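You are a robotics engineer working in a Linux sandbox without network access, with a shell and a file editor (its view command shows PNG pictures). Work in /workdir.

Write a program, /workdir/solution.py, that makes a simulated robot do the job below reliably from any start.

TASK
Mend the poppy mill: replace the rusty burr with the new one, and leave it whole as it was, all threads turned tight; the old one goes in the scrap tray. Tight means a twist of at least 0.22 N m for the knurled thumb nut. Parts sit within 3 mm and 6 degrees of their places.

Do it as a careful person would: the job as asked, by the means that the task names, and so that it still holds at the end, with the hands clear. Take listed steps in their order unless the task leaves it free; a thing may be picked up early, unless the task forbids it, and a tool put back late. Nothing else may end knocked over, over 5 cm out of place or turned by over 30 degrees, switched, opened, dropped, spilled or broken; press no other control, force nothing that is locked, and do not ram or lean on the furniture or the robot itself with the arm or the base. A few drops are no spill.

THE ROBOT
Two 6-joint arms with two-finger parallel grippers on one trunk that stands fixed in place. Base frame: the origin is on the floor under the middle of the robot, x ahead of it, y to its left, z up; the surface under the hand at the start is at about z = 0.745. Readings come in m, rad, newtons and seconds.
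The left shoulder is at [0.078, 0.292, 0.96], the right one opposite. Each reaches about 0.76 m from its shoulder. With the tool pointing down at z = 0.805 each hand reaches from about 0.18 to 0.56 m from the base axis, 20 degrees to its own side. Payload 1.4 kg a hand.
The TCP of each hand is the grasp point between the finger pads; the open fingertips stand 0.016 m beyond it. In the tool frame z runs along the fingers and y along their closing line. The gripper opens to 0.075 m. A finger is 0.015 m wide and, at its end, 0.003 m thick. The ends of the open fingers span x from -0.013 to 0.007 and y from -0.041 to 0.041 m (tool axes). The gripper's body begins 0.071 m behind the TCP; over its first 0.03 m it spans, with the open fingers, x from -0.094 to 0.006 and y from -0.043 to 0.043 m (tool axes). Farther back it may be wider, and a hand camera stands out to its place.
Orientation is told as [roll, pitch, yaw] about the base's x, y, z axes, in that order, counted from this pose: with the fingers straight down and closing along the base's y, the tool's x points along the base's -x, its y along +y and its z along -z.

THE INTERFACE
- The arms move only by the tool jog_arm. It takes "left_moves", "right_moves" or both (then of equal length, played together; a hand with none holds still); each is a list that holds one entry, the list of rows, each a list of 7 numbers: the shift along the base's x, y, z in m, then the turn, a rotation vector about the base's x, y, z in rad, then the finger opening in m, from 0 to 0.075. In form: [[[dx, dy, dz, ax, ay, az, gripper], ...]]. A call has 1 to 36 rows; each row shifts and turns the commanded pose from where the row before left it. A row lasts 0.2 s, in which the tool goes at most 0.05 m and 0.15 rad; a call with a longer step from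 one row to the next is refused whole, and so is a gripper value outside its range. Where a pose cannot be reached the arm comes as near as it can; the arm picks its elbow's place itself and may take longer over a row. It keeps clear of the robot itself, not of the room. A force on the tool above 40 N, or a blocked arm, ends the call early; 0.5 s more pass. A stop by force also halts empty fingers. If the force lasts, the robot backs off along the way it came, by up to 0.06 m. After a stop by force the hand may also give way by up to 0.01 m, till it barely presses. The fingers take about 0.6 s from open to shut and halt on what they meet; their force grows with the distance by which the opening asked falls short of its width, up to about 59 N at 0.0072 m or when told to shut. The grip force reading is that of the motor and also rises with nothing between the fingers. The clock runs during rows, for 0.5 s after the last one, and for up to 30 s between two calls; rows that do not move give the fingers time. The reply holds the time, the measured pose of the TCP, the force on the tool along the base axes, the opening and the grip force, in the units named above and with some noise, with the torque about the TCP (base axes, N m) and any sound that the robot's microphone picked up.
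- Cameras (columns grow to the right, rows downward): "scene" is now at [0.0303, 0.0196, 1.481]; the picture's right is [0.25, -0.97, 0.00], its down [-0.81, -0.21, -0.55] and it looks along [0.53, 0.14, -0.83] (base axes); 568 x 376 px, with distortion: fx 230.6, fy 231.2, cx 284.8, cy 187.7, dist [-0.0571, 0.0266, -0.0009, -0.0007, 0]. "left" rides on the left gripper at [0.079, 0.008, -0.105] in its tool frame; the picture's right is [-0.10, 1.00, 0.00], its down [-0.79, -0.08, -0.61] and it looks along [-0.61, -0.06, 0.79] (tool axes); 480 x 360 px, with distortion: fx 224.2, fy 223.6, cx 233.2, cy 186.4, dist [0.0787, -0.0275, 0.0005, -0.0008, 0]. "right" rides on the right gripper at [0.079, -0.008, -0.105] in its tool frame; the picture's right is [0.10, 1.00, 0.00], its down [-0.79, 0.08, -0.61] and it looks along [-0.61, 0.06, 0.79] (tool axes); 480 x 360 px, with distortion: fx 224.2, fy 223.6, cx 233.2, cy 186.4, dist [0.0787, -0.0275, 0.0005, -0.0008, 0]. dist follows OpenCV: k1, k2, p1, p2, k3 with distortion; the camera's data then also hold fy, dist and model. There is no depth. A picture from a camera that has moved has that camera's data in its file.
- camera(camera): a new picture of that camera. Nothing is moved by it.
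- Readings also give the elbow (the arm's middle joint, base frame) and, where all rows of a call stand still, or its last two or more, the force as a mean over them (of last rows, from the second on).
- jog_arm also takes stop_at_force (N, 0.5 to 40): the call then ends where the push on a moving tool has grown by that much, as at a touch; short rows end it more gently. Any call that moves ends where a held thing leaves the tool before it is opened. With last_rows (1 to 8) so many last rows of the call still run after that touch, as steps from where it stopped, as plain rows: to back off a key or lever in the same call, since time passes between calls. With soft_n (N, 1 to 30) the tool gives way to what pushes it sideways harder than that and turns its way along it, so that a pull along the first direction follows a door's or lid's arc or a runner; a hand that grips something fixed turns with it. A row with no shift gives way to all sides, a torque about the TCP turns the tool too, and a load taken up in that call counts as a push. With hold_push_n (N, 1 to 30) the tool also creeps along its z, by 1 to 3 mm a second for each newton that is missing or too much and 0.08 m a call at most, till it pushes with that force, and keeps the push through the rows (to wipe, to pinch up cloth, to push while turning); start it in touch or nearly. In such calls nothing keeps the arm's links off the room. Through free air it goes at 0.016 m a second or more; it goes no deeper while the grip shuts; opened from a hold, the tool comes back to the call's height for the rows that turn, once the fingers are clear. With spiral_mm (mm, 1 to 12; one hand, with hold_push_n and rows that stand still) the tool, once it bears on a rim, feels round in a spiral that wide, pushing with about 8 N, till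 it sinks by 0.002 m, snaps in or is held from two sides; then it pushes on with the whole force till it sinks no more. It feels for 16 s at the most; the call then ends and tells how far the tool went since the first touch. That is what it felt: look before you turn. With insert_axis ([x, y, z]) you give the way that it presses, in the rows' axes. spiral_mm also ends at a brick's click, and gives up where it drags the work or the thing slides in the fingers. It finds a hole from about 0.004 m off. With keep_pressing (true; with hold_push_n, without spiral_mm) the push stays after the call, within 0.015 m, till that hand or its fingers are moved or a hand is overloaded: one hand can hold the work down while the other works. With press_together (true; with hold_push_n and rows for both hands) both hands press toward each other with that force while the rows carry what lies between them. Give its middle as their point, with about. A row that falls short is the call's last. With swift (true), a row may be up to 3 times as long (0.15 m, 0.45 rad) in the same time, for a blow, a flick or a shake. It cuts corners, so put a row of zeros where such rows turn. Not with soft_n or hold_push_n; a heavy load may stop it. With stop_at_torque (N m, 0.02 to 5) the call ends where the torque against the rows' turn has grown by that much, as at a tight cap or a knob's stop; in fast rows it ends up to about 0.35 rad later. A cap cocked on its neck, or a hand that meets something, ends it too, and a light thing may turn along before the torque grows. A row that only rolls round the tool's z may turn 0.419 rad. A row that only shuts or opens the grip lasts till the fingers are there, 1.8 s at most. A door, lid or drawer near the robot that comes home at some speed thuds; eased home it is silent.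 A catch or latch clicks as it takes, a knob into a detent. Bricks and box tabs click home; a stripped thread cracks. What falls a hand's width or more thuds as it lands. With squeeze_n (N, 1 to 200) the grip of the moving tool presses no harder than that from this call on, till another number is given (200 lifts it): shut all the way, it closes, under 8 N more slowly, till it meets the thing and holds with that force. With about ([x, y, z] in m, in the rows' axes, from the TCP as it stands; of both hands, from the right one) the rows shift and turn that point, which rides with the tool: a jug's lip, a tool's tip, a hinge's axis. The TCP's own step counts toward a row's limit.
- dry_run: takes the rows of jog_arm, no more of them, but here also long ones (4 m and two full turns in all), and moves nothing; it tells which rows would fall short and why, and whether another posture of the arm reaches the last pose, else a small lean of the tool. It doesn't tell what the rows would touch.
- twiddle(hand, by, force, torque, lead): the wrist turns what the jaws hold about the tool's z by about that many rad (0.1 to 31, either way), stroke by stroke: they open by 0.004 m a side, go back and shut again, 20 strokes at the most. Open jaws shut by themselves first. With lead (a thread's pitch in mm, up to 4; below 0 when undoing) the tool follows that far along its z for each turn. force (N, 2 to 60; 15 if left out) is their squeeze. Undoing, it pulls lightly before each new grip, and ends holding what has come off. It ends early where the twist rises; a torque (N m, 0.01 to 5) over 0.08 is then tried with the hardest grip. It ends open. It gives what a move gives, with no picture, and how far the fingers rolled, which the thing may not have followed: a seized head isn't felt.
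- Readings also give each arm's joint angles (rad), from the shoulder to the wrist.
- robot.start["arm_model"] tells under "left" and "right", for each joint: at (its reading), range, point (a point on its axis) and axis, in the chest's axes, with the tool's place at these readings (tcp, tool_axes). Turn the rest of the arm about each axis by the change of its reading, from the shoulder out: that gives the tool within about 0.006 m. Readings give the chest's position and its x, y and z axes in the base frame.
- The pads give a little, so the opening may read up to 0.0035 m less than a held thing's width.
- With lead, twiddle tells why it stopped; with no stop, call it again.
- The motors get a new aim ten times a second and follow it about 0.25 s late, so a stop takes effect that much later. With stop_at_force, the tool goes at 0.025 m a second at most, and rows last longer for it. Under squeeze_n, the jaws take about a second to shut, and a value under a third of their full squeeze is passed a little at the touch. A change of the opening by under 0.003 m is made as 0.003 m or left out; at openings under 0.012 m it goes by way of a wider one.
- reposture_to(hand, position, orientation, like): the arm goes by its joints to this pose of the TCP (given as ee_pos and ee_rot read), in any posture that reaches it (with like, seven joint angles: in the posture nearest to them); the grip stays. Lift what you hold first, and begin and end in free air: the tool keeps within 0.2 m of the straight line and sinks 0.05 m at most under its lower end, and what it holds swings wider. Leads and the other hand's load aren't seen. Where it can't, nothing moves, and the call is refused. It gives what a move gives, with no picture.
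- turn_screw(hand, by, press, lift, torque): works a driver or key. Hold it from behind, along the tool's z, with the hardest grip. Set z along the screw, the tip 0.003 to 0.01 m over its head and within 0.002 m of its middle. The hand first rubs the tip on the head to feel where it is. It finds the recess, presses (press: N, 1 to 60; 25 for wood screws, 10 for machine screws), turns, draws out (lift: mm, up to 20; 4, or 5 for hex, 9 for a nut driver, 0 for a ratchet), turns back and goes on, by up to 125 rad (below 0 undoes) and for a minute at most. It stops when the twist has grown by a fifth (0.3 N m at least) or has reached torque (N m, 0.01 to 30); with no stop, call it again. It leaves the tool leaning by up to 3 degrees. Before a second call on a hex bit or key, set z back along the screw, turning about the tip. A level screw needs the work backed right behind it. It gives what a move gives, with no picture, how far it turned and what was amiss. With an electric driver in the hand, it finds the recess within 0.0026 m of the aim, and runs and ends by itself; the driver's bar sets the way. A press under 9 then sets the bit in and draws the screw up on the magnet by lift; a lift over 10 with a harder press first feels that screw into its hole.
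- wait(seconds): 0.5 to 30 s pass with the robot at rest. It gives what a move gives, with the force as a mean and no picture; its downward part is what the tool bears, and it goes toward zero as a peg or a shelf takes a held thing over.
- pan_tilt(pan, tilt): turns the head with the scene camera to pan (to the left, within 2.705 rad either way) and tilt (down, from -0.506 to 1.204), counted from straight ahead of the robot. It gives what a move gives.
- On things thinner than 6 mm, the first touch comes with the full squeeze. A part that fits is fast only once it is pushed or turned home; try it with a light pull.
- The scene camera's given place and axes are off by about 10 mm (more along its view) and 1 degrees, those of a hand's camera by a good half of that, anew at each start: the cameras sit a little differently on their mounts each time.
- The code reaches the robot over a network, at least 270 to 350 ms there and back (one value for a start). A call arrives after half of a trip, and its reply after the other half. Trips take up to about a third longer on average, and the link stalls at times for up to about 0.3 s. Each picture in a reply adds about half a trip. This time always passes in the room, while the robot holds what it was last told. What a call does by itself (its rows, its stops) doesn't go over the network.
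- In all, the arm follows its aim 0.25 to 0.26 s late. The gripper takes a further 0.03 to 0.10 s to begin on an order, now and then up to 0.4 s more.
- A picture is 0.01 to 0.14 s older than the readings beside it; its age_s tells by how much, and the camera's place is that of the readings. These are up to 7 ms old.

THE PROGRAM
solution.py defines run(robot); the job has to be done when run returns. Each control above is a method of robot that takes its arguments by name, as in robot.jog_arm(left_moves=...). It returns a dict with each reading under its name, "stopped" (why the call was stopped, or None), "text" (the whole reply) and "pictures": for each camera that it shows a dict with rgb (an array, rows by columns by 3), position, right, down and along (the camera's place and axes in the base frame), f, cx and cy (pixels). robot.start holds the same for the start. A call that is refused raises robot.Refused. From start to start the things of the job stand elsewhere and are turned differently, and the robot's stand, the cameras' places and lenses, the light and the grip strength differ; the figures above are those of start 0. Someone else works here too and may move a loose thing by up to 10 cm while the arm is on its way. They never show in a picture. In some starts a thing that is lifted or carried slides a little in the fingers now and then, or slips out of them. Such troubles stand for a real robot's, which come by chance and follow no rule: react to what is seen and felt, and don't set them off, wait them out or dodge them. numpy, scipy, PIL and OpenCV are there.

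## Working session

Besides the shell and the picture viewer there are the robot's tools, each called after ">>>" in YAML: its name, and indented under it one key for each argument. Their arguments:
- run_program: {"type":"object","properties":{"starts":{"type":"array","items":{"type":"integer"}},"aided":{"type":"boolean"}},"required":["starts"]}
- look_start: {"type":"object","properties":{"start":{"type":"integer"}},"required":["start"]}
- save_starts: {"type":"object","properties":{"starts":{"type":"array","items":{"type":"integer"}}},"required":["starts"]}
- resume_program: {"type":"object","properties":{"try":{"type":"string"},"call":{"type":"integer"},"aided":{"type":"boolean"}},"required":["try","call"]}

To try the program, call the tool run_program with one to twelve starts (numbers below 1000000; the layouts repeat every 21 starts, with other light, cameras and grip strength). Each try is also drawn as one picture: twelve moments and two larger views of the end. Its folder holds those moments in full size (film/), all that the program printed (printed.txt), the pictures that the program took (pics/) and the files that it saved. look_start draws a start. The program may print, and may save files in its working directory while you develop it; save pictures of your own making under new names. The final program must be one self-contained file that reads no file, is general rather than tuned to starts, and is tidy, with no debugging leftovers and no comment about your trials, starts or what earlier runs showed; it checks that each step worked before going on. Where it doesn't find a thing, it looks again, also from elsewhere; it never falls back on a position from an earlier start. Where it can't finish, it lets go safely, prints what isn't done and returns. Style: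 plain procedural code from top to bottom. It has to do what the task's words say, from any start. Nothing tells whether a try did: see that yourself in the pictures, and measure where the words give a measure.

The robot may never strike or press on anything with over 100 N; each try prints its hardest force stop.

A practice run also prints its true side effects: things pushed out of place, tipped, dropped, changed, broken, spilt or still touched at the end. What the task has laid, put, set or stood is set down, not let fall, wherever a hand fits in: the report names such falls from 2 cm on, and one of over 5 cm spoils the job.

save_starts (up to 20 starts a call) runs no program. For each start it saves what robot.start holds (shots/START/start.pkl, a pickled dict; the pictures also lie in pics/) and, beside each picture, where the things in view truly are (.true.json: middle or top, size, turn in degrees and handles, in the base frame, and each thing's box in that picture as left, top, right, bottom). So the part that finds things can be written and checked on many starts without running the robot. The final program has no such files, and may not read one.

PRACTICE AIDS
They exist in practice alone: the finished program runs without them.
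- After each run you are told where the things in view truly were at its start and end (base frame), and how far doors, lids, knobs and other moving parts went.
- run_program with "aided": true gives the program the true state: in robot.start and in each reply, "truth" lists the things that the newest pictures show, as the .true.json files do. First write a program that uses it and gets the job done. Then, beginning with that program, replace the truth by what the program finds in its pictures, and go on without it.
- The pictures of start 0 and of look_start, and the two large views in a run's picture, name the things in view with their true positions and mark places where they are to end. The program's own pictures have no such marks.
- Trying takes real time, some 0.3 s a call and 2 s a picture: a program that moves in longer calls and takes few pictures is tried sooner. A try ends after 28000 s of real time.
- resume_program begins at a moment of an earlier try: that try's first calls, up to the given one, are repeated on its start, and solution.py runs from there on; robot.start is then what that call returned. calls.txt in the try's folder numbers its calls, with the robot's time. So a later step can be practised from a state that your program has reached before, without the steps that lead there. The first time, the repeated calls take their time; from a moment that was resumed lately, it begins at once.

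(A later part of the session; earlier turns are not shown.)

```bash
cd /workdir; grep -n -E "^1(8|9)[0-9] " runs/033_start12/log.txt | cut -c1-220 | cut -d: -f2- | tail -22; grep -E "> unscrew|> take_off nut|> pull_off nut" runs/033_start12/log.txt; grep -E "fingers 0.0 " runs/033_start12/log.txt | sed -n 2,8p;  sed -n '/put_on hopper/,$p' runs/033_start17/log.txt | cut -c1-190 | grep -v EXC | head -32
```

```text
180 316 nudge miss [4.4 -4.5 -0.5]
181 317 fingers 0.0 p=[-0.5 -4.7 143.8] yaw=-101 w=33.6
182 320 drive p=[2.5 6. 143.5] yaw=20 w=33.5 miss [2.6 6. -2.] 
183 322 fingers 0.062 p=[6.3 4.4 149.5] yaw=20 w=62.5
184 325 drive p=[-0.3 -0.4 153.3] yaw=-101 w=62.5 miss [2.8 -3.7 11.3] 
185 326 drive p=[3.8 -3.7 144.9] yaw=-101 w=62.5 miss [3.9 -3.8 -0.5] 
186 327 drive p=[-0.1 -0.4 137.6] yaw=-101 w=62.5 miss [-0.1 -0.4 -7.9] 
187 329 drive p=[0.7 -1.3 139.5] yaw=-101 w=62.5 miss [0.7 -1.3 -6.] 
193 335 nudge miss [-2.6 1.2 -6.7]
194 337 fingers 0.0 p=[0.2 0.8 138.3] yaw=-101 w=35.0
195 340 !! stopped in row 9 (left hand): the held thing left the tool; the commanded pose is now the measured one
195 340 EXC Trouble('the left arm was stopped')
195 340 EXC Trouble('the left arm was stopped')
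195 PRINT Trouble: the left arm was stopped.
195 340 > recover
196 342 fingers 0.062 p=[7.2 0.4 156.7] yaw=-1 w=61.4
197 346 drive p=[-194.9 488.7 221.1] yaw=33 w=61.4 miss [1.9 -3.7 1.1] 
198 347 fingers 0.075 p=[-198.3 -445.4 220.7] yaw=-34 w=75.0
199 348 drive p=[-197.4 -446.5 218.4] yaw=-35 w=75.0 miss [-0.5 1.2 -1.6] 
199 348 > find_mill
32 54 > take_off nut
32 54 > unscrew 5.900
151 275 > pull_off nut
166 295 > unscrew 1.000
201 352 > take_off nut
201 352 > pull_off nut
213 371 > unscrew 1.000
226 394 > take_off nut
226 394 > pull_off nut
237 412 > unscrew 1.000
272 466 > take_off nut
272 466 > pull_off nut
29 51 fingers 0.0 p=[-98.3 81.2 11.6] yaw=54 w=16.4
43 72 fingers 0.0 p=[1.1 -1.1 139.6] yaw=-101 w=34.9
47 81 fingers 0.0 p=[-0.3 -3. 138.] yaw=-101 w=34.9
51 90 fingers 0.0 p=[0.7 -1.4 139.4] yaw=-101 w=33.7
55 99 fingers 0.0 p=[0.2 -1.5 137.9] yaw=-101 w=34.8
62 112 fingers 0.0 p=[0.3 -1.4 140.5] yaw=-101 w=34.8
69 125 fingers 0.0 p=[0.2 -2.4 142.] yaw=-101 w=33.5
338 586 > put_on hopper
338 586 > take_off hopper
338 586 > fetch hopper 1.747 -0.349
338 586 > pick_up left hopper 
339 592 drive p=[-200.3 96.3 76.4] yaw=64 w=75.0 miss [0.3 -0.8 -1.6] 
339 592 > find_on_table left hopper
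340 592 table False sweep=0.47 | hopper [-200.6 97.1 23.5] yaw=-137.8 ERR=[2.4 5.1 -0.5] true -133,0
341 596 drive p=[-309.4 132.8 211.6] yaw=-9 w=75.0 miss [0.4 0.9 1.6] 
342 596 table True share=0.66 n=96 d=[0.3 0.9 0.1][0. 0.1 -0.] sweep=0.59 | hopper [-200.1 97.7 23.5] yaw=-137.8 ERR=[2.9 5.7 -0.5] true -133,0
342 596 yaw 0.5309174981984225 hopper [-200.1 97.7 23.5] yaw=-135.5 ERR=[2.9 5.7 -0.5] true -133,0
343 600 drive p=[-200.6 99. 76.9] yaw=64 w=75.0 miss [-0.4 1.3 -1.1] 
343 600 > find_on_table left hopper
344 600 table False sweep=0.48 | hopper [-200.1 97.7 23.5] yaw=-137.8 ERR=[2.9 5.7 -0.5] true -133,0
345 605 drive p=[-308.6 133.2 211.1] yaw=-9 w=75.0 miss [0.8 0.9 1.1] 
346 605 table True share=0.64 n=98 d=[0.3 -0.4 -0.6][0. 0.1 -0.] sweep=0.61 | hopper [-199.6 97.2 23.5] yaw=-137.8 ERR=[3.4 5.2 -0.5] true -133,0
346 605 yaw 0.5175510861656882 hopper [-199.6 97.2 23.5] yaw=-135.7 ERR=[3.4 5.2 -0.5] true -133,0
347 609 drive p=[-198.9 96.3 77.3] yaw=64 w=75.0 miss [0.7 -0.9 -0.7] 
347 609 > find_on_table left hopper
348 609 table False sweep=0.49 | hopper [-199.6 97.2 23.5] yaw=-137.8 ERR=[3.4 5.2 -0.5] true -133,0
349 613 drive p=[-309.3 132. 209.8] yaw=-9 w=75.0 miss [-0.6 0. -0.2] 
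350 613 table True share=0.64 n=96 d=[-0.1 0.3 -0.2][0. 0.1 -0.] sweep=0.59 | hopper [-199.4 97.4 23.5] yaw=-137.8 ERR=[3.6 5.4 -0.5] true -133,0
350 613 yaw 0.5217502767389471 hopper [-199.4 97.4 23.5] yaw=-135.7 ERR=[3.6 5.4 -0.5] true -133,0
351 618 drive p=[-200.4 97.6 78.4] yaw=64 w=75.0 miss [-1.1 0.2 0.4] 
351 618 > find_on_table left hopper
352 618 table False sweep=0.49 | hopper [-199.4 97.4 23.5] yaw=-137.8 ERR=[3.6 5.4 -0.5] true -133,0
353 622 drive p=[-307.6 131.9 209.9] yaw=-9 w=75.0 miss [1. -0.1 -0.1] 
354 622 table True share=0.64 n=95 d=[-0.5 0.2 -0.2][0.1 0.1 -0.] sweep=0.60 | hopper [-199.5 97.4 23.5] yaw=-137.8 ERR=[3.5 5.4 -0.5] true -133,0
354 622 yaw 0.5082611983472651 hopper [-199.5 97.4 23.5] yaw=-135.6 ERR=[3.5 5.4 -0.5] true -133,0
355 626 drive p=[-200. 97. 78.] yaw=64 w=75.0 miss [-0.5 -0.4 0.] 
355 626 > find_on_table left hopper
356 626 table False sweep=0.49 | hopper [-199.5 97.4 23.5] yaw=-137.8 ERR=[3.5 5.4 -0.5] true -133,0
357 630 drive p=[-308.3 131.9 209.8] yaw=-9 w=75.0 miss [0.4 -0.2 -0.2] 
```

```bash
cd /workdir; sed -n '/=== step 2/,$p' runs/033_start12/log.txt | cut -c1-150 | grep -v -E "EXC" | sed -n '3,22p;88,135p'; python - <<'E'
import sys; sys.path.insert(0,'/workdir')
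import dev
R=dev.records('/workdir/runs/033_start12')
for i,(k,kw,r) in enumerate(R):
    if r.get('pictures'):
        for t in r['truth']:
            if t['name']=='knurled thumb nut' and i>30: print(i,t['centre'],t['yaw'],t['tilt'],end=' | ')
E
```

```text
32 54 > unscrew 5.900
33 59 drive p=[-4.3 3.5 157.3] yaw=-40 w=62.4 miss [-4.3 3.5 -7.7] 
34 59 mill True share=0.85 n=181 d=[1.3 -0.4 1.1][-0.1 -0.1 -0.1] sweep=0.76 | 
35 61 drive p=[-1.6 0.8 135.5] yaw=-40 w=62.4 miss [-1.6 0.8 -3.] 
36 62 fingers 0.062 p=[-1.4 -0.2 135.5] yaw=-40 w=62.4
37 64 drive p=[0.8 -4.4 146.] yaw=-101 w=62.4 miss [0.8 -4.4 7.6] 
38 66 drive p=[0.3 -3.8 144.2] yaw=-101 w=62.4 miss [0.3 -3.8 5.7] 
39 67 drive p=[0.2 -3.5 143.9] yaw=-101 w=62.4 miss [0.2 -3.5 5.4] 
40 68 drive p=[0.5 -3.5 143.9] yaw=-101 w=62.4 miss [0.5 -3.5 5.4] 
42 70 nudge miss [-0.3 -0.1 0.8]
43 72 fingers 0.0 p=[1.1 -1.1 139.6] yaw=-101 w=34.9
44 75 drive p=[-0.2 -0.6 141.2] yaw=19 w=34.7 miss [-0.2 -0.6 2.3] 
45 77 fingers 0.062 p=[-0.7 -0.1 139.4] yaw=19 w=61.7
46 80 drive p=[0.2 -1.4 139.] yaw=-101 w=61.7 miss [0.9 -4.9 6.1] 
47 81 fingers 0.0 p=[-0.3 -3. 138.] yaw=-101 w=34.9
48 85 drive p=[1.7 0.8 138.6] yaw=19 w=34.8 miss [1.7 0.8 -0.7] 
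49 86 fingers 0.062 p=[3. -1.9 141.] yaw=20 w=61.8
50 89 drive p=[-0.1 0.4 139.6] yaw=-100 w=61.8 miss [0.8 -4.2 6.3] 
51 90 fingers 0.0 p=[0.7 -1.4 139.4] yaw=-101 w=33.7
52 94 drive p=[-0. 0.8 139.2] yaw=19 w=33.7 miss [0. 0.8 -0.6] 
131 234 fingers 0.062 p=[-2. 4.8 139.1] yaw=19 w=61.9
132 237 drive p=[-2.1 1.5 141.3] yaw=-101 w=61.9 miss [0.5 -3. 5.] 
133 238 drive p=[-1.2 0.3 142.8] yaw=-101 w=61.9 miss [-1.2 0.3 -1.6] 
135 240 nudge miss [0.8 -1.8 1.1]
136 242 fingers 0.0 p=[1.3 -2.5 145.3] yaw=-101 w=33.8
137 245 drive p=[-2.6 2.6 139.] yaw=19 w=33.7 miss [-2.6 2.6 -5.8] 
138 247 fingers 0.062 p=[0.5 1. 144.6] yaw=19 w=61.7
139 250 drive p=[1.1 -2.5 149.1] yaw=-101 w=61.7 miss [2.1 -5.8 9.9] 
140 251 drive p=[-0. -1.5 145.5] yaw=-101 w=61.7 miss [-0. -1.5 0.8] 
140 251 nudge miss [-0. -1.5 0.8]
141 252 fingers 0.0 p=[0.9 -4.1 153.1] yaw=-101 w=34.1
142 256 drive p=[-0.2 6.3 146.] yaw=19 w=33.5 miss [-0.2 6.3 0.8] 
143 258 fingers 0.062 p=[3.8 3.5 150.7] yaw=19 w=62.5
144 260 drive p=[0.3 0.8 143.1] yaw=-101 w=62.5 miss [2.2 -4.4 5.9] 
145 262 fingers 0.0 p=[0.1 -0.3 142.9] yaw=-101 w=35.0
146 265 drive p=[-6.9 6.5 131.6] yaw=19 w=35.0 miss [-6.9 6.5 -13.9] 
147 267 fingers 0.062 p=[-1.9 3.3 136.9] yaw=19 w=62.0
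148 269 drive p=[1.3 0.2 147.9] yaw=-101 w=62.0 miss [3.3 -4.3 8.7] 
149 271 fingers 0.0 p=[0.8 -0.3 146.9] yaw=-101 w=34.4
150 274 drive p=[-1.7 2.5 143.8] yaw=19 w=33.6 miss [-1.7 2.5 -1.7] 
151 275 fingers 0.057 p=[0.9 0.7 145.8] yaw=19 w=56.6
151 275 > pull_off nut
152 278 drive p=[-1.5 -1.2 166.4] yaw=73 w=56.6 miss [-1.5 -1.2 -9.5] 
153 278 mill True share=0.86 n=166 d=[2.6 0.5 -1.7][-0.1 -0.3 0.1] sweep=0.73 | 
154 281 drive p=[-0.4 -0.9 143.1] yaw=73 w=56.6 miss [-0.4 -0.9 -3.9] 
155 282 drive p=[-0.2 -1. 142.6] yaw=73 w=56.6 miss [-0.2 -1. -4.4] 
156 283 drive p=[-0.2 -0.8 142.7] yaw=73 w=56.6 miss [-0.1 -0.9 -4.3] 
162 290 nudge miss [1.3 -1. 1.4]
163 291 fingers 0.0 p=[-0.6 -0.2 148.7] yaw=73 w=35.0
164 293 drive push -4 p=[-0.3 -0.1 148.6] yaw=73 w=34.9 miss [-0. 0.1 -7.2] z=134.9 F=-8.5
165 294 fingers 0.0 p=[-0.4 0.4 147.9] yaw=73 w=34.9
166 295 fingers 0.057 p=[0.2 -0.1 149.8] yaw=73 w=56.9
166 295 > unscrew 1.000
167 300 drive p=[-2.3 3. 161.1] yaw=-40 w=61.9 miss [-2.3 3. -3.9] 
168 300 mill True share=0.76 n=178 d=[0.4 -0.8 1.9][0. -0. -0.3] sweep=0.66 | 
169 302 drive p=[1.8 0.2 151.1] yaw=-40 w=61.9 miss [1.8 0.2 5.6] 
170 303 fingers 0.062 p=[2. 0.4 151.1] yaw=-40 w=61.9
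171 305 drive p=[3.8 -4.2 149.8] yaw=-100 w=61.9 miss [3.9 -4.2 4.3] 
172 307 drive p=[7.8 -7.5 148.3] yaw=-101 w=61.9 miss [7.8 -7.5 2.8] 
173 308 drive p=[5.2 -5.3 143.8] yaw=-101 w=61.9 miss [5.2 -5.3 -1.7] 
174 309 drive p=[1.7 -1.7 137.1] yaw=-101 w=61.9 miss [1.7 -1.7 -8.4] 
180 316 nudge miss [4.4 -4.5 -0.5]
181 317 fingers 0.0 p=[-0.5 -4.7 143.8] yaw=-101 w=33.6
182 320 drive p=[2.5 6. 143.5] yaw=20 w=33.5 miss [2.6 6. -2.] 
183 322 fingers 0.062 p=[6.3 4.4 149.5] yaw=20 w=62.5
184 325 drive p=[-0.3 -0.4 153.3] yaw=-101 w=62.5 miss [2.8 -3.7 11.3] 
185 326 drive p=[3.8 -3.7 144.9] yaw=-101 w=62.5 miss [3.9 -3.8 -0.5] 
186 327 drive p=[-0.1 -0.4 137.6] yaw=-101 w=62.5 miss [-0.1 -0.4 -7.9] 
32 [0.44, -0.034, 0.88] -52.0 0 | 34 [0.44, -0.034, 0.88] -52.0 0 | 153 [0.44, -0.034, 0.887] -55.0 0 | 168 [0.44, -0.034, 0.887] -55.0 0 | 201 [0.44, -0.034, 0.887] 35.0 0 | 203 [0.44, -0.034, 0.887] 35.0 0 | 215 [0.44, -0.034, 0.887] 35.0 0 | 216 [0.44, -0.034, 0.887] 35.0 0 | 226 [0.44, -0.034, 0.887] 35.0 0 | 228 [0.44, -0.034, 0.887] 35.0 0 | 239 [0.44, -0.034, 0.887] 36.0 0 | 240 [0.44, -0.034, 0.887] 36.0 0 | 272 [0.44, -0.034, 0.887] 120.0 0 | 274 [0.44, -0.034, 0.887] 120.0 0 | 
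```

```bash
cd /workdir; python replay.py 033_start17 338 own >/dev/null; ls d | head -5; python - <<'E'
import sys; sys.path.insert(0,'/workdir')
import dev,cv2,numpy as np
from mont import mont
ims=[]
for run,i in (('033_start17',340),('033_start17',342),('033_start6',151),('033_start6',159),('033_start2',189),('033_start2',195)):
    R=dev.records('/workdir/runs/'+run); r=dev.unpack(R[i][2]); p=list(r['pictures'].values())[0]; ims.append(cv2.rotate(p['rgb'][:,:,::-1],cv2.ROTATE_180))
mont(ims,'v/a.png',3,1.0)
E
```

```text
342_table.png
342_yaw_hop.png
346_table.png
346_yaw_hop.png
350_table.png
```

View /workdir/v/a.png

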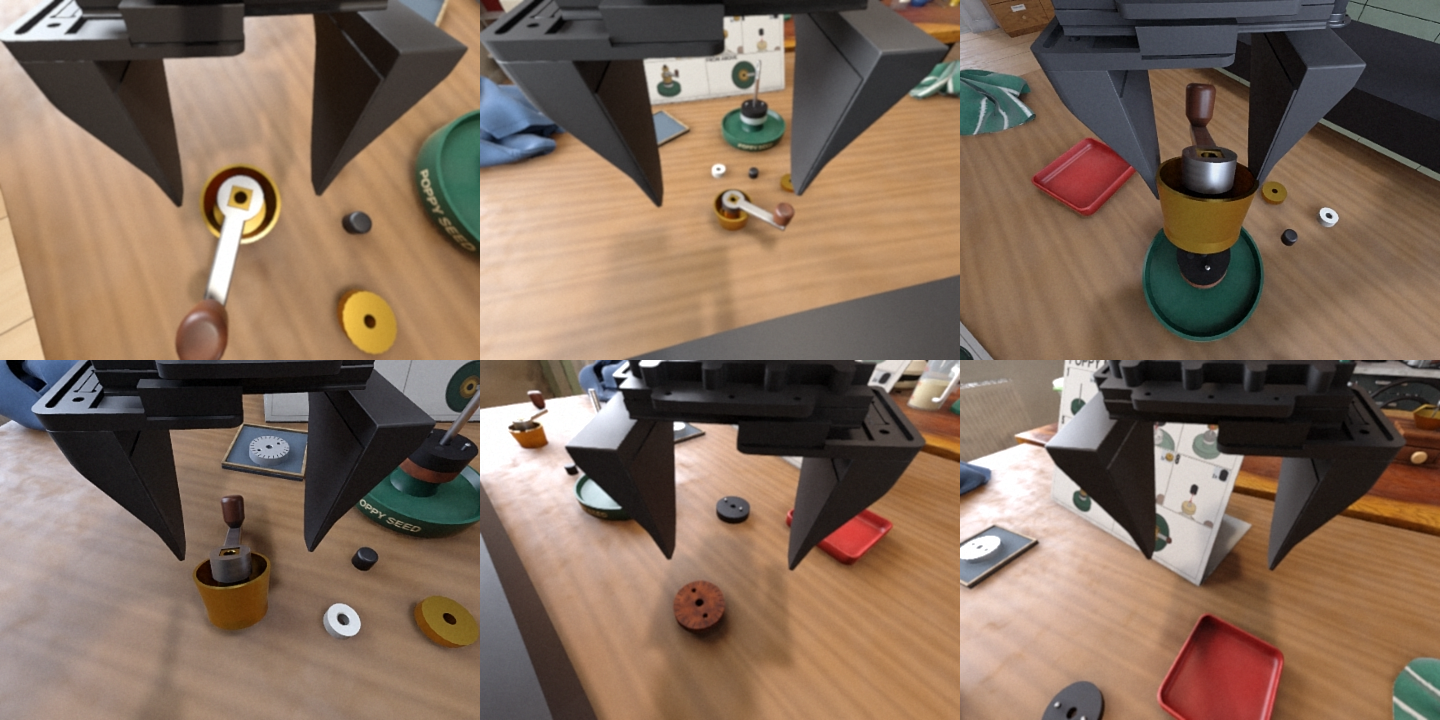

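```bash
cd /workdir; grep -B3 -A1 "drive push -4" runs/033_start12/log.txt | cut -c1-150 | tail -17; for s in 1 2 3 4 5 6 7 8 9 15 17; do echo -n "s$s: "; sed -n '/=== step 2/,/=== step 3/p' runs/033_start$s/log.txt | grep -E "> unscrew|push -4" | cut -c1-120 | sed -E 's/p=\[[^]]*\]//' | tr '\n' ';' ; grep -m1 "fingers 0.0 .*w=3[345]" runs/033_start$s/log.txt | sed -E 's/.*(yaw=[-0-9]+).*/\1/'; done; sed -n '/put_on hopper/,/PRINT/p' runs/033_start15/log.txt | cut -c1-170 | grep -v -E "EXC|^[0-9]+ [0-9]+ drive p=" | sed -n '10,60p'
```

```text
156 283 drive p=[-0.2 -0.8 142.7] yaw=73 w=56.6 miss [-0.1 -0.9 -4.3] 
162 290 nudge miss [1.3 -1. 1.4]
163 291 fingers 0.0 p=[-0.6 -0.2 148.7] yaw=73 w=35.0
164 293 drive push -4 p=[-0.3 -0.1 148.6] yaw=73 w=34.9 miss [-0. 0.1 -7.2] z=134.9 F=-8.5
165 294 fingers 0.0 p=[-0.4 0.4 147.9] yaw=73 w=34.9
--
205 361 drive p=[1.3 0.4 149.5] yaw=73 w=57.4 miss [1.3 0.4 2.5] 
209 365 nudge miss [0.9 -0.3 0.5]
210 367 fingers 0.0 p=[0.4 -0.2 147.9] yaw=73 w=33.7
211 368 drive push -4 p=[0.6 -0.3 147.9] yaw=72 w=33.6 miss [0.8 -0.4 -7.2] z=135.0 F=-9.0
212 369 fingers 0.0 p=[-0.1 -0.7 147.3] yaw=72 w=33.6
--
230 402 drive p=[1.4 -0.3 149.7] yaw=74 w=56.6 miss [1.4 -0.3 2.7] 
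233 406 nudge miss [-0.3 0.3 0.4]
234 407 fingers 0.0 p=[0.9 -0.1 146.8] yaw=74 w=33.8
235 409 drive push -4 p=[0.5 -0.2 146.7] yaw=74 w=33.8 miss [0.6 -0.5 -7.2] z=135.0 F=-5.9
236 410 fingers 0.0 p=[0.7 -0.1 146.2] yaw=74 w=33.8
s1: 36 58 > unscrew 5.900;101 218 drive push -4  yaw=79 w=33.6 miss [0.5 -1.1 3.2] z=145.6 F=-4.2;yaw=-121
s2: 30 50 > unscrew 5.900;84 193 drive push -4  yaw=68 w=33.6 miss [-0.3 -0.8 3.9] z=146.6 F=-4.1;yaw=-133
s3: 30 50 > unscrew 5.900;85 195 drive push -4  yaw=87 w=35.0 miss [0. -1.3 9.5] z=152.0 F=-3.8;yaw=-112
s4: 30 52 > unscrew 5.900;89 208 drive push -4  yaw=64 w=34.8 miss [0.2 0. 5.7] z=148.1 F=-4.8;yaw=-136
s5: 36 58 > unscrew 5.900;96 211 drive push -4  yaw=75 w=34.9 miss [-1. -0.5 0.] z=142.4 F=-2.5;yaw=-125
s6: 30 48 > unscrew 5.900;86 193 drive push -4  yaw=77 w=33.8 miss [-0.4 -0.8 -4.] z=138.4 F=-4.0;88 195 > unscrew 1.000;113 241 drive push -4  yaw=77 w=34.7 miss [-0.6 -1.7 6.6] z=149.0 F=-3.6;yaw=-123
s7: 31 53 > unscrew 5.900;93 210 drive push -4  yaw=62 w=34.7 miss [0.1 -0.4 2.8] z=145.3 F=-3.8;yaw=-138
s8: 31 53 > unscrew 5.900;92 202 drive push -4  yaw=64 w=34.7 miss [-0.3 0.3 -5.8] z=136.5 F=-8.7;94 204 > unscrew 1.000;115 245 drive push -4  yaw=64 w=35.0 miss [0.4 -0. 3.2] z=145.5 F=-3.7;yaw=-126
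s9: 36 57 > unscrew 5.900;96 207 drive push -4  yaw=71 w=34.8 miss [-0.4 -0.4 -6.4] z=135.9 F=-4.4;98 209 > unscrew 1.000;120 251 drive push -4  yaw=71 w=34.8 miss [0. -1.3 10.6] z=152.9 F=-1.6;yaw=-123
s15: 30 51 > unscrew 5.900;90 204 drive push -4  yaw=66 w=34.8 miss [-0.7 -0.7 6.8] z=149.1 F=-3.2;yaw=-134
s17: 32 54 > unscrew 5.900;129 256 drive push -4  yaw=94 w=34.7 miss [0.2 -0.7 5.3] z=147.6 F=-2.9;yaw=-92
277 511 > thread_on hopper -0.526
279 515 held True share=0.88 n=103 d=[-1.1 0.4 -1.3][2. 2.7 0.] hold [9.1 -0.2 31.9] lean 18.2
279 515 mill True share=0.89 n=184 d=[-3.1 0.6 -3.][0.1 0.4 -0.2] sweep=0.95 | hopper [28.2 45. 193.] yaw=-29.7 tilt=[1.5 -1.1] ERR=[1.2 0. -0.] true -28,1
281 518 held True share=0.89 n=102 d=[0. 0.1 0.][0.1 -0. 0.] hold [9.2 -0.1 31.9] lean 18.2
281 518 mill True share=0.99 n=140 d=[0.2 1.1 -0.4][0.1 0.2 0.] sweep=0.98 | hopper [1.2 -1.2 181.6] yaw=-29.8 tilt=[-0.2 -0.2] ERR=[0.2 -0.2 0.6] true -28,3
285 523 nudge miss [0.5 0.2 -0.4]
286 525 drive push 2.5 p=[-0. 0.2 184.8] yaw=-30 w=54.8 miss [-0.2 -0.4 2.4] z=151.6 F=-3.3
287 526 drive push 2.5 p=[0.2 0.8 183.5] yaw=-30 w=54.8 miss [0.6 0.3 5.7] z=150.3 F=-0.3
288 528 drive push 2.5 p=[0. 0.9 180.5] yaw=-30 w=54.8 miss [0.3 -0.1 4.1] z=147.3 F=-4.3
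289 530 drive push 2.5 p=[0.6 1. 177.2] yaw=-30 w=54.8 miss [1. -0.2 3.7] z=144.0 F=-2.4
289 530 > slide_home hopper 0.068
291 534 drive push 3 p=[1.9 -1.5 111.5] yaw=-16 w=54.8 miss [0.9 -1. 0.1] z=78.4 F=-2.6
292 535 drive push 8 p=[1.6 -0.6 110.1] yaw=-16 w=54.8 miss [-0.3 1. -1.4] z=77.0 F=-0.3
293 537 drive push 8 p=[1.6 -0.4 110.] yaw=-16 w=54.8 miss [0. 0.2 -0.1] z=76.9 F=0.6
294 537 spy hopper [2.8 -1.2 100.4] yaw=-16.0 tilt=[-0.5 0.5] ERR=[2.8 -1.2 2.4] true -15,1 mill yaw -33.0
295 539 drive push -2 p=[0.5 -0.1 114.9] yaw=-16 w=54.8 miss [3.6 -2. 3.9] z=81.7 F=-6.3
298 544 drive push 3 p=[2.5 -0.3 110.8] yaw=-31 w=54.8 miss [1.3 -0. 3.4] z=77.7 F=0.4
299 545 drive push 8 p=[2.1 -0.4 110.4] yaw=-31 w=54.8 miss [-0.4 -0.1 -0.4] z=77.3 F=-0.3
300 545 spy hopper [3.2 -1.5 100.8] yaw=-30.2 tilt=[-1. 0.4] ERR=[3.2 -1.5 2.8] true -29,1 mill yaw -33.0
301 547 drive push -2 p=[0.5 0.3 114.7] yaw=-31 w=54.8 miss [3.4 -1.8 3.7] z=81.5 F=-6.9
303 550 drive push 3 p=[2. -1.2 109.6] yaw=-28 w=54.8 miss [0.8 -0.8 2.2] z=76.5 F=-0.8
304 551 drive push 8 p=[2. -0.7 109.2] yaw=-28 w=54.8 miss [-0. 0.5 -0.4] z=76.1 F=-0.3
305 551 spy hopper [3.1 -1.7 99.6] yaw=-27.3 tilt=[-1. 0.5] ERR=[3.1 -1.7 2.6] true -26,1 mill yaw -33.0
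306 554 drive push -2 p=[1. 0.1 116.] yaw=-28 w=54.8 miss [3.9 -2. 5.] z=82.8 F=-5.8
309 558 drive push 3 p=[2.3 -0.8 110.3] yaw=-34 w=54.8 miss [1.1 -0.6 2.8] z=77.2 F=-1.6
310 560 drive push 8 p=[2. -0.7 109.2] yaw=-34 w=54.8 miss [-0.3 0.1 -1.1] z=76.1 F=-1.0
311 561 drive push 8 p=[1.9 -0.4 107.6] yaw=-34 w=54.8 miss [-0.1 0.3 -1.6] z=74.4 F=-1.0
312 562 drive push 8 p=[1.7 -0.7 107.5] yaw=-34 w=54.8 miss [-0.2 -0.3 -0.1] z=74.4 F=-0.4
313 562 spy hopper [2.7 -1.7 97.9] yaw=-33.3 tilt=[-0.9 0.2] ERR=[3.7 -1.7 1.9] true -32,1 mill yaw -33.0
314 564 drive push -2 p=[1.5 0.4 114.1] yaw=-34 w=54.8 miss [4.3 -1.8 3.2] z=81.0 F=-7.1
317 569 drive push 3 p=[1.7 -1.7 110.9] yaw=-25 w=54.8 miss [0.6 -1.3 3.4] z=77.7 F=-0.8
318 570 drive push 8 p=[2. -0.3 109.5] yaw=-25 w=54.8 miss [0.3 1.5 -1.3] z=76.4 F=-1.2
319 572 drive push 8 p=[2.3 0.1 109.5] yaw=-25 w=54.8 miss [0.3 0.3 -0.1] z=76.3 F=0.1
320 572 spy hopper [3.5 -0.9 99.8] yaw=-24.3 tilt=[-0.9 0.6] ERR=[3.5 -0.9 2.8] true -23,1 mill yaw -33.0
321 574 drive push -2 p=[0.7 -0.5 115.7] yaw=-25 w=54.8 miss [3.7 -2.6 4.7] z=82.5 F=-5.3
324 578 drive push 3 p=[2.5 -0.3 110.7] yaw=-36 w=54.8 miss [1.1 -0.1 3.2] z=77.6 F=0.6
325 580 drive push 8 p=[2.1 -0.6 110.] yaw=-36 w=54.8 miss [-0.3 -0.3 -0.7] z=76.8 F=-0.7
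326 580 spy hopper [3.1 -1.7 100.3] yaw=-36.1 tilt=[-1.1 0.4] ERR=[4.1 -1.7 3.3] true -35,1 mill yaw -33.0
327 582 drive push -2 p=[0.7 0.5 114.1] yaw=-36 w=54.8 miss [3.5 -1.8 3.2] z=81.0 F=-7.7
330 587 drive push 3 p=[1.5 -1.3 110.1] yaw=-22 w=54.8 miss [0.4 -0.8 2.6] z=76.9 F=0.4
331 588 drive push 8 p=[1.6 -0.7 109.7] yaw=-21 w=54.8 miss [0.1 0.5 -0.4] z=76.5 F=1.5
332 588 spy hopper [2.7 -1.7 100.] yaw=-21.1 tilt=[-0.6 0.8] ERR=[2.7 -1.7 2.] true -20,1 mill yaw -33.0
333 590 drive push -2 p=[0.3 0.1 114.6] yaw=-21 w=54.8 miss [3.3 -1.9 3.7] z=81.5 F=-6.9
336 595 drive push 3 p=[2.2 -0.7 111.1] yaw=-40 w=54.8 miss [0.9 -0.5 3.6] z=77.9 F=-1.2
337 597 drive push 8 p=[1.7 -1.3 109.6] yaw=-40 w=54.8 miss [-0.5 -0.7 -1.5] z=76.5 F=0.3
338 598 drive push 8 p=[1.7 -1.5 109.3] yaw=-40 w=54.8 miss [-0.1 -0.1 -0.3] z=76.1 F=0.6
339 598 spy hopper [2.6 -2.7 99.6] yaw=-39.3 tilt=[-1.1 0.4] ERR=[3.6 -2.7 2.6] true -38,1 mill yaw -33.0
340 600 drive push -2 p=[1.5 0.7 117.3] yaw=-39 w=54.8 miss [4.2 -1.6 6.4] z=84.1 F=-6.8
343 606 drive push 3 p=[1.7 -1.1 110.7] yaw=-17 w=54.8 miss [0.7 -0.6 3.3] z=77.6 F=-1.2
344 607 drive push 8 p=[1.6 -0.7 109.8] yaw=-17 w=54.8 miss [-0.1 0.4 -0.9] z=76.6 F=1.3
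345 607 spy hopper [2.8 -1.6 100.1] yaw=-16.2 tilt=[-0.5 0.6] ERR=[3.8 -1.6 2.1] true -15,0 mill yaw -33.0
```

```bash
cd /workdir; cat > /tmp/h.py <<'E'
import sys; sys.path.insert(0,'/workdir')
import dev,re
for s in (15,1,3,4,5,8,9):
    R=dev.records(f'/workdir/runs/033_start{s}'); out=[]
    for i,(k,kw,r) in enumerate(R):
        if k=='spy':
            T={t['name']:t for t in r['truth']}
            h=T.get('brass hopper'); ru=T.get('dark runner'); m=T.get('poppy mill foot')
            if h and m and h['centre'][2]>0.8 and h['centre'][2]<.86 and abs(h['centre'][0]-m['centre'][0])<.01 and ru and T.get('thrust collar',{'centre':[0,0,0]})['centre'][2]<.8:
                out.append(f"{i}:h{h['yaw']:.0f}/r{ru['yaw']:.0f} z{h['foot_top_z'][0]*1000-745:.0f} t{h['tilt']}")
    print(s,' '.join(out))
E
python /tmp/h.py; grep -E "hold|yaw " runs/033_start15/log.txt | sed -n '/^25[0-9]/,/^29/p' | cut -c1-150 | head
```

```text
15 26:h-33/r-33 z68 t0 114:h-33/r-33 z68 t0 294:h-15/r-31 z74 t1 300:h-29/r-31 z73 t1 305:h-26/r-31 z73 t1 313:h-32/r-31 z71 t1 320:h-23/r-31 z73 t1 326:h-35/r-31 z73 t1 332:h-20/r-31 z74 t1 339:h-38/r-31 z73 t1 345:h-15/r-31 z74 t0 351:h-43/r-31 z73 t1 387:h-43/r-31 z73 t1 392:h-30/r-31 z72 t1 397:h-26/r-31 z72 t1 403:h-32/r-31 z71 t1 409:h-23/r-31 z73 t1 415:h-36/r-31 z72 t1 420:h-20/r-31 z73 t1 425:h-39/r-31 z73 t1 430:h-15/r-31 z74 t1 435:h-44/r-31 z74 t1 470:h-44/r-31 z75 t1 475:h-30/r-31 z71 t1 637:h-30/r-31 z68 t0 654:h-30/r-31 z68 t0 659:h-30/r-31 z68 t0
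1 32:h-109/r-109 z68 t0 122:h-109/r-109 z68 t0 308:h-95/r-108 z74 t0 316:h-108/r-108 z68 t1 342:h-109/r-108 z68 t0 528:h-109/r-108 z68 t0 547:h-109/r-108 z68 t0 560:h-109/r-108 z68 t0 565:h-109/r-108 z68 t0
3 26:h-114/r-114 z68 t0 107:h-114/r-114 z68 t0 312:h-100/r-112 z73 t1 320:h-114/r-113 z68 t0 482:h-115/r-113 z68 t0 487:h-115/r-113 z68 t0
4 26:h-70/r-70 z68 t0 110:h-70/r-70 z68 t0 346:h-53/r-67 z74 t0 352:h-67/r-67 z68 t0 512:h-67/r-67 z68 t0 526:h-67/r-67 z68 t0 530:h-67/r-67 z68 t0
5 32:h-103/r-103 z68 t0 120:h-102/r-102 z68 t0 332:h-115/r-103 z73 t1 337:h-102/r-103 z68 t1 486:h-102/r-103 z68 t0 508:h-102/r-103 z68 t0 523:h-102/r-103 z68 t0 528:h-102/r-103 z68 t0
8 141:h-88/r-88 z68 t0 326:h-71/r-85 z73 t2 333:h-85/r-85 z68 t1 482:h-84/r-85 z68 t0 501:h-84/r-85 z68 t0 518:h-84/r-85 z68 t0 523:h-84/r-85 z68 t0
9 145:h-73/r-73 z68 t0 356:h-54/r-71 z74 t1 363:h-68/r-70 z68 t1 529:h-68/r-70 z68 t0 551:h-68/r-70 z68 t0 568:h-68/r-70 z68 t0 588:h-68/r-70 z68 t0 593:h-68/r-70 z68 t0
254 474 held True share=0.85 n=66 d=[0.1 -0.1 -0.7][0. -0. 0.] hold [-5.1 -0.1 12.2] lean -20.0
254 474 yaw 0.8319300711154938 runner [17.8 35.7 181.8] yaw=-31.5 tilt=[-1.5 0.3] ERR=[0.8 -0.3 0.8] true -31,2
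256 477 held True share=0.88 n=66 d=[-0. 0.1 -0.1][0. -0. -0.] hold [-5.2 -0.1 12.3] lean -20.1
267 494 spy runner [1.4 0.8 65.1] yaw=-31.6 tilt=[-0.7 -0.9] ERR=[1.4 0.8 1.1] true -31,0 mill yaw -33.0
271 499 yaw 0.6863072713216146 runner [0. 0. 64.] yaw=-30.2 ERR=[0. 0. -0.] true -31,0
273 504 yaw 0.41483456980098377 hopper [-142.7 176.3 23.5] yaw=16.4 ERR=[3.3 3.3 -0.5] true 17,0
279 515 held True share=0.88 n=103 d=[-1.1 0.4 -1.3][2. 2.7 0.] hold [9.1 -0.2 31.9] lean 18.2
281 518 held True share=0.89 n=102 d=[0. 0.1 0.][0.1 -0. 0.] hold [9.2 -0.1 31.9] lean 18.2
294 537 spy hopper [2.8 -1.2 100.4] yaw=-16.0 tilt=[-0.5 0.5] ERR=[2.8 -1.2 2.4] true -15,1 mill yaw -33.0
```

```bash
cd /workdir; cat collect.py; cat > colours.py <<'E'
import sys; sys.path.insert(0,'/workdir')
import dev,replay,pickle,numpy as np,glob,os
from multiprocessing import Pool
def one(run):
    data=[]; sol=replay.replay(run,out=f'/tmp/r_{run}.txt',data=data,own=True); out=[]
    for d in data:
        t=d['thing']
        if d['kind']!='table': continue
        v=d['view']; c=d['out'][0]
        out.append(dict(run=run,n=d['n'],name=t.name,thing=t,view=sol.SimpleNamespace(**{k:(x.astype(np.uint8) if k=='rgb' else x) for k,x in vars(v).items() if k!='logs'}),change=c,share=d['out'][2]))
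    pickle.dump(out,open(f'fits/t_{run}.pkl','wb')); return len(out)
if __name__=='__main__':
    print(Pool(4).map(one,[os.path.basename(f) for f in sorted(glob.glob('runs/033*'))]))
E
nproc; free -g | head -2; export OMP_NUM_THREADS=1; time python colours.py 2>&1 | tail -3; for s in 1 2 3 4 5 6 7 8 9 15 17; do echo -n "s$s: "; grep -E "fingers 0.0 .*w=5[4-7]" runs/033_start$s/log.txt | sed -E 's/^([0-9]+) .*(w=[0-9.]+).*/\1:\2/' | tr '\n' ' '; echo; done; sed -n '/^202 /,/^214 /p' runs/033_start7/log.txt | cut -c1-150
```

```text
"""fits of old runs, made with their own code"""
import sys,pickle,dev,hooks,numpy as np
def collect(run):
    fo=dev.folder(run); sol=dev.load(open(fo+'/sol.py').read()); old=dev.records(fo); n0=old[0][1].get('n0',0); r=dev.Robot(None,old,n0); data=[]; f=open('/dev/null','w')
    if n0:
        import glob; dev.load_state(sol,r,f'{fo}/state_{n0}.pkl'); first=pickle.load(open(f'{fo}/state_{n0}.pkl','rb'))['index']
    hooks.install(sol,r,f,data=data)
    if hasattr(sol,'sight_mill'):
        sm=sol.sight_mill
        def g(arm,view):
            out=sm(arm,view)
            if out: data.append(dict(kind='mill',n=r.n,view=sol.masked(view,[arm.part] if arm.part else []),thing=sol.mill_shape(),mill=sol.world.foot.p,truth=dict(r.seen),arm=sol.SimpleNamespace(**vars(arm))))
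            return out
        sol.sight_mill=g
    try:
        if n0:
            for step,parts,_ in sol.plan()[first:]: step(*parts)
        else: sol.run(r)
    except BaseException as e: print(run,repr(e)[:80])
    for d in data:
        d['run']=run
        if d['kind']!='held' and d.get('arm') is not None:
            a=d['arm']; d['view'].p,d['view'].R=a.p+a.R@a.camera_p,a.R@a.camera_R
        d['view'].rgb=d['view'].rgb.astype(np.uint8); d['view'].logs=None
        if d.get('arm') is not None and d['arm'].part: d['arm'].part=sol.SimpleNamespace(**vars(d['arm'].part))
    pickle.dump(data,open(f'/workdir/fits/{run}.pkl','wb')); print(run,len(data))
def fits(*runs):
    import glob; out=[]
    for f in sorted(sum([glob.glob(f'/workdir/fits/{r}*.pkl') for r in runs or['']],[])):
        for d in pickle.load(open(f,'rb')):
            v=d['view']; v.rgb=v.rgb.astype(np.float32); v.logs=np.log(v.rgb+12); out.append(d)
    return out
if __name__=='__main__':
    for run in sys.argv[1:]: collect(run)
2
               total        used        free      shared  buff/cache   available
Mem:               3           0           3           0           0           3
299 Trouble: the hopper cannot be picked up.
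535 The mill is mended and the rusty burr is in the scrap tray.
[25, 1, 25, 37, 18, 22, 21, 28, 16, 10, 21, 24]
s1: 132:w=54.3 140:w=54.3 281:w=54.6 317:w=54.6 
s2: 121:w=54.4 129:w=54.4 
s3: 119:w=54.6 137:w=54.6 145:w=54.2 194:w=52.7 287:w=55.5 321:w=54.9 
s4: 118:w=54.9 126:w=54.9 318:w=54.6 353:w=54.6 
s5: 129:w=56.5 137:w=56.5 223:w=52.9 318:w=56.9 338:w=56.9 
s6: 148:w=56.6 156:w=54.5 
s7: 139:w=54.6 151:w=54.6 159:w=54.6 
s8: 155:w=54.7 163:w=54.7 217:w=52.9 310:w=54.5 334:w=54.5 386:w=33.8 390:w=33.8 394:w=33.8 398:w=33.8 402:w=33.8 406:w=33.8 410:w=33.8 414:w=33.8 418:w=33.8 422:w=33.8 433:w=33.8 444:w=33.8 455:w=33.8 
s9: 155:w=57.0 163:w=57.0 323:w=54.5 329:w=54.5 339:w=54.5 364:w=54.5 422:w=34.0 426:w=33.8 430:w=33.8 434:w=33.8 438:w=33.5 442:w=33.8 446:w=33.5 450:w=33.8 454:w=33.5 458:w=33.8 469:w=33.8 480:w=33.5 491:w=33.5 
s15: 125:w=54.8 133:w=54.8 206:w=55.8 251:w=53.0 276:w=54.8 357:w=54.8 370:w=54.5 441:w=54.5 454:w=54.5 476:w=54.5 
s17: 178:w=55.3 186:w=55.3 
202 410 table True share=0.84 n=90 d=[-1.7 1.9 1.9][-0.1 -0.1 -0.1] sweep=0.96 | rusty burr [-98.4 -191.2 6.] yaw=-119.2 ERR=[2.6 -3.2 -0.] true -124,
203 412 drive p=[-104. -193.2 9.] yaw=92 w=74.7 miss [-5.6 -1.9 -2.5] 
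204 413 drive p=[-103.8 -193. 9.4] yaw=92 w=74.7 miss [-5.4 -1.8 -2.1] 
205 414 drive p=[-103.5 -193. 9.5] yaw=92 w=74.7 miss [-5.1 -1.8 -2.] 
211 421 nudge miss [-5.3 2.1 0.]
212 423 fingers 0.0 p=[-103.4 -185. 11.7] yaw=95 w=52.7
213 424 drive p=[-102.9 -182.2 22.3] yaw=96 w=52.7 miss [1.5 3.7 -3.5] z=10.5 
214 424 held True share=0.68 n=72 d=[-0.2 2.9 0.6][-0. 0.1 -0.] hold [6.6 -0.1 10.1] lean 14.9
real	4m18.946s
user	5m13.669s
sys	0m9.544s
```

```bash
cd /workdir; cat > colours2.py <<'E'
import sys; sys.path.insert(0,'/workdir')
import dev,pickle,numpy as np,glob,cv2
sol=dev.load(); np.set_printoptions(precision=2,suppress=True)
out={}
for f in sorted(glob.glob('fits/t_*.pkl')):
    for d in pickle.load(open(f,'rb')):
        v=d['view']; t=d['thing']
        if d['run']=='033_start2' and 186<d['n']<275: continue
        v.rgb=v.rgb.astype(np.float32); v.logs=np.log(v.rgb+12)
        r0=t.bands[0,2] if t.name!='hopper' else t.bands[1,2]; top=t.bands[0,3] if t.name!='hopper' else t.bands[1,3]
        # model seen from the corrected camera: shift by the fitted change
        p=t.p
        e=sol.outline(v,t); e=sol.select(e,~e.inner&(e.level<2))
        # realign
        sh,p,R=sol.fit(v,t,np.diag([.01,.01,.002,1e-3,1e-3,1e-3])**2) if 0 else (1,t.p+d['change'][:3],t.R)
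        best=None
        for cand in (t.p,p):
            t2=sol.altered(t,p=cand); e=sol.outline(v,t2); e=sol.select(e,~e.inner&(e.level<2)&(sol.covered_by(v.mask,e.uv)==0))
            if len(e.uv)<10: continue
            s=np.linalg.norm(sol.sample(v.rgb,e.uv+1.5*e.normal)-sol.sample(v.rgb,e.uv-1.5*e.normal),axis=1).mean()
            if best is None or s>best[0]: best=s,t2,e
        if best is None: continue
        _,t2,e=best
        pixel=np.linalg.norm(t2.p-v.p)/v.focus[0]; gap=max(1.5,.14*r0/pixel)
        o=sol.sample(v.logs,e.uv+gap*e.normal); i=sol.sample(v.logs,e.uv-gap*e.normal)
        face=np.median(sol.sample(v.logs,sol.pixels(v,t2.p+sol.circle(24)*.7*r0+top*sol.UP)),0)
        out.setdefault(t.name,[]).append(np.r_[np.median(o-i,0),np.median(o,0)-face])
for k,a in out.items():
    a=np.array(a); B=np.array([[1/3,1/3,1/3],[1,-1,0],[0,1,-1]])
    for nm,x in(('edge',a[:,:3]),('face',a[:,3:])):
        x=x@B.T; print(f'{k:11s}',nm,len(a),'lum,R-G,G-B: 3%',np.percentile(x,3,0),'50%',np.median(x,0),'97%',np.percentile(x,97,0))
E
python colours2.py; python - <<'E'
import pickle,glob,numpy as np
for s in range(20):
    try: st=pickle.load(open(f'/workdir/shots/{s}/start.pkl','rb'))
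    except: continue
    import json
    T={}
    for f in glob.glob(f'/workdir/shots/{s}/pics/*.true.json')+glob.glob(f'/workdir/shots/{s}/*.true.json'):
        j=json.load(open(f)); j=j if isinstance(j,list) else j.get('things',[])
        T.update({t['name']:t for t in j})
    if 'spares board' in T and 'new burr' in T:
        b,n=T['spares board'],T['new burr']; a=np.radians(b['yaw']); d=np.array(n['centre'][:2])-b['centre'][:2]
        print(s,(np.array([[np.cos(a),np.sin(a)],[-np.sin(a),np.cos(a)]])@d*1000).round(),b['yaw'],n['yaw'],end=' | ')
E
```

```text
cap         edge 20 lum,R-G,G-B: 3% [-0.   -0.05 -0.02] 50% [0.56 0.03 0.06] 97% [0.79 0.1  0.16]
cap         face 20 lum,R-G,G-B: 3% [0.14 0.11 0.13] 50% [0.38 0.18 0.21] 97% [0.72 0.23 0.27]
nut         edge 20 lum,R-G,G-B: 3% [-0.17 -0.02 -0.67] 50% [-0.01  0.   -0.59] 97% [ 0.25  0.02 -0.43]
nut         face 20 lum,R-G,G-B: 3% [-0.2  -0.03 -0.69] 50% [ 0.03  0.01 -0.64] 97% [ 0.14  0.04 -0.55]
collar      edge 20 lum,R-G,G-B: 3% [-0.68  0.14  0.11] 50% [-0.56  0.18  0.15] 97% [-0.4   0.2   0.19]
collar      face 20 lum,R-G,G-B: 3% [-0.75  0.15  0.11] 50% [-0.63  0.19  0.16] 97% [-0.45  0.23  0.23]
hopper      edge 50 lum,R-G,G-B: 3% [ 0.1  -0.19 -0.57] 50% [ 0.3  -0.06 -0.4 ] 97% [ 0.7   0.01 -0.19]
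hopper      face 50 lum,R-G,G-B: 3% [ 0.17 -0.46 -0.82] 50% [ 0.27 -0.1  -0.25] 97% [1.14 0.09 0.21]
runner      edge 20 lum,R-G,G-B: 3% [0.22 0.17 0.18] 50% [0.4  0.21 0.27] 97% [0.64 0.23 0.29]
runner      face 20 lum,R-G,G-B: 3% [0.2  0.18 0.19] 50% [0.38 0.2  0.25] 97% [0.54 0.23 0.31]
rusty burr  edge 50 lum,R-G,G-B: 3% [-0.15 -0.35 -0.22] 50% [ 0.4  -0.29 -0.13] 97% [ 0.63  0.48 -0.04]
rusty burr  face 50 lum,R-G,G-B: 3% [-0.57 -0.41 -0.28] 50% [ 0.3  -0.33 -0.18] 97% [ 0.57  0.57 -0.08]
scrap tray  edge 20 lum,R-G,G-B: 3% [-0.03 -0.89 -0.1 ] 50% [ 0.61 -0.68  0.09] 97% [ 0.93 -0.14  0.29]
scrap tray  face 20 lum,R-G,G-B: 3% [ 0.1  -0.75  0.09] 50% [ 0.41 -0.66  0.23] 97% [ 0.87 -0.54  0.27]
new burr    edge 36 lum,R-G,G-B: 3% [-0.62 -0.14 -0.13] 50% [-0.41  0.09  0.13] 97% [-0.21  0.22  0.31]
new burr    face 36 lum,R-G,G-B: 3% [-0.71 -0.16 -0.14] 50% [-0.57  0.03  0.1 ] 97% [-0.29  0.26  0.34]
0 [0. 0.] -105.0 -105.0 | 1 [-23. -23.] -79.0 -30.0 | 2 [0. 0.] -91.0 -91.0 | 3 [-24.  19.] -105.0 147.0 | 4 [ 6. 21.] -89.0 -143.0 | 5 [0. 0.] -107.0 -107.0 | 7 [-4. 24.] -113.0 34.0 | 8 [0. 0.] -109.0 -109.0 | 9 [0. 0.] -109.0 -109.0 | 11 [0. 0.] -103.0 -103.0 | 12 [24. 17.] -99.0 -119.0 | 13 [0. 0.] -92.0 -92.0 | 14 [ -7. -25.] -88.0 -36.0 | 15 [ 21. -21.] -80.0 102.0 | 16 [12.  4.] -100.0 3.0 | 17 [ -4. -13.] -58.0 -42.0 | 18 [-23.   1.] -95.0 -96.0 | 
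```

```bash
cd /workdir; python - <<'E'
import sys; sys.path.insert(0,'/workdir')
import dev,numpy as np
np.set_printoptions(precision=3,suppress=True,linewidth=200)
R=dev.records('/workdir/runs/033_start7')
for i in range(201,214):
    k,kw,r=R[i]
    if k=='jog_arm':
        rows=np.array(kw['right_moves'][0]); print(i,(rows[:,:3].sum(0)*1000).round(1),np.degrees(rows[:,3:6].sum(0)).round(1),np.array(r['right_joint angles']),r['right_wrist_force'],np.array(r['right_ee_pos']))
E
tail -12 runs/033_start12/log.txt | cut -c1-150; cat lay.py | head -30
```

```text
201 [-152.6   53.8  -82.6] [ 4.9 -0.4 71.6] [ 0.642  0.204  0.     2.442  0.23   1.269 -0.96 ] [1.1, -0.4, 2.7] [ 0.277 -0.119  0.79 ]
203 [ -1.2  -0.9 -26.7] [ 0.3  0.4 -1.9] [ 0.642  0.29   0.     2.478  0.108  1.271 -0.939] [-0.1, -1.0, 8.8] [ 0.275 -0.12   0.765]
204 [5.3 2.9 6.5] [ 0.9 -2.   1.3] [ 0.642  0.286  0.     2.482  0.105  1.271 -0.942] [0.4, 0.6, 4.6] [ 0.275 -0.12   0.765]
205 [7.6 5.3 4.2] [ 0.7 -1.  -0. ] [ 0.642  0.286  0.     2.48   0.105  1.271 -0.942] [-2.1, -2.1, 2.8] [ 0.275 -0.12   0.766]
206 [-0.6 -2.8 -1.4] [-3.  -1.1 -0.8] [ 0.661  0.286  0.     2.477  0.106  1.299 -0.935] [-0.6, -2.8, 4.3] [ 0.276 -0.119  0.766]
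207 [1.2 6.  2.7] [ 0.3 -1.   0.5] [ 0.682  0.284  0.     2.475  0.108  1.326 -0.929] [0.9, -2.8, 3.5] [ 0.275 -0.118  0.767]
208 [-2.   3.2 -3.8] [-0.7 -0.2  0.5] [ 0.702  0.284  0.     2.471  0.112  1.353 -0.92 ] [-1.0, -4.6, 9.5] [ 0.274 -0.117  0.767]
209 [1.4 4.7 1.1] [-0.3 -1.2  0.2] [ 0.716  0.284  0.     2.468  0.117  1.374 -0.913] [-1.1, -5.5, 11.0] [ 0.274 -0.116  0.767]
210 [2.6 2.9 1.1] [-0.4 -1.2 -0. ] [ 0.733  0.286  0.     2.463  0.122  1.4   -0.906] [-1.8, -6.5, 12.1] [ 0.274 -0.115  0.768]
211 [2.2 3.7 1.6] [-0.4 -1.3  0.1] [ 0.749  0.286  0.     2.461  0.124  1.424 -0.899] [-2.4, -5.4, 11.8] [ 0.274 -0.114  0.768]
212 [-16.3 -17.4  -5.2] [-5.4  2.9 -0.3] [ 0.773  0.29   0.     2.456  0.115  1.445 -0.892] [-2.3, -3.6, 2.9] [ 0.274 -0.11   0.769]
213 [10.1 13.2 26.3] [ 1.  -2.9  0.7] [ 0.794  0.267  0.     2.417  0.19   1.471 -0.89 ] [0.4, -0.1, -5.4] [ 0.275 -0.106  0.78 ]
275 474 drive p=[-0.1 -0. 151.9] yaw=71 w=57.4 miss [-0.1 -0. 4.9] 
276 475 drive p=[1.2 0.6 150.8] yaw=72 w=57.4 miss [1.2 0.6 3.8] 
277 477 drive p=[0.2 -0.6 150.9] yaw=71 w=57.4 miss [0.2 -0.6 3.9] 
283 484 nudge miss [-0.4 -0.4 -3.2]
284 485 fingers 0.0 p=[0.7 -0.9 143.7] yaw=62 w=35.8
284 485 EXC Trouble('the left hand cannot reach')
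284 485 EXC Trouble('the left hand cannot reach')
284 PRINT Trouble: the left hand cannot reach.
284 PRINT Not done: taking off the nut, taking off the collar, taking off the hopper, taking off the runner, taking off the rusty burr, putting the ru
284 PRINT The left hand is not clear: the left hand cannot reach.
285 486 fingers 0.075 p=[-194. -450.5 219.5] yaw=-35 w=75.0
286 487 drive p=[-197.2 -446.3 219.2] yaw=-35 w=75.0 miss [-0.3 1.4 -0.8] 
import json,glob,pickle,numpy as np
LAY={}
for s in range(20):
    T={}
    for f in glob.glob(f'/workdir/shots/{s}/pics/*.true.json'):
        for t in json.load(open(f))['things']: T[t['name']]=t
    LAY[s]=T
if __name__=='__main__':
    for s,T in LAY.items():
        st=pickle.load(open(f'shots/{s}/start.pkl','rb'))
        g=lambda n:(np.round(np.array(T[n]['centre'][:2])*1000).astype(int).tolist(),int(T[n]['yaw'])) if n in T else None
        d=None
        if 'spares board' in T and 'new burr' in T:
            a=np.radians(T['spares board']['yaw']); v=np.array(T['new burr']['centre'][:2])-T['spares board']['centre'][:2]; d=np.round([1000*(v@[np.cos(a),np.sin(a)]),1000*(v@[-np.sin(a),np.cos(a)])]).tolist()
        print(s,g('poppy mill foot'),g('new burr'),d,T.get('spares board',{}).get('size'),g('scrap tray'),np.round(st['left_ee_pos'],2),np.round(st['right_ee_pos'],2),np.round(st['chest position'],3))
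    print({n for T in LAY.values() for n in T})
```

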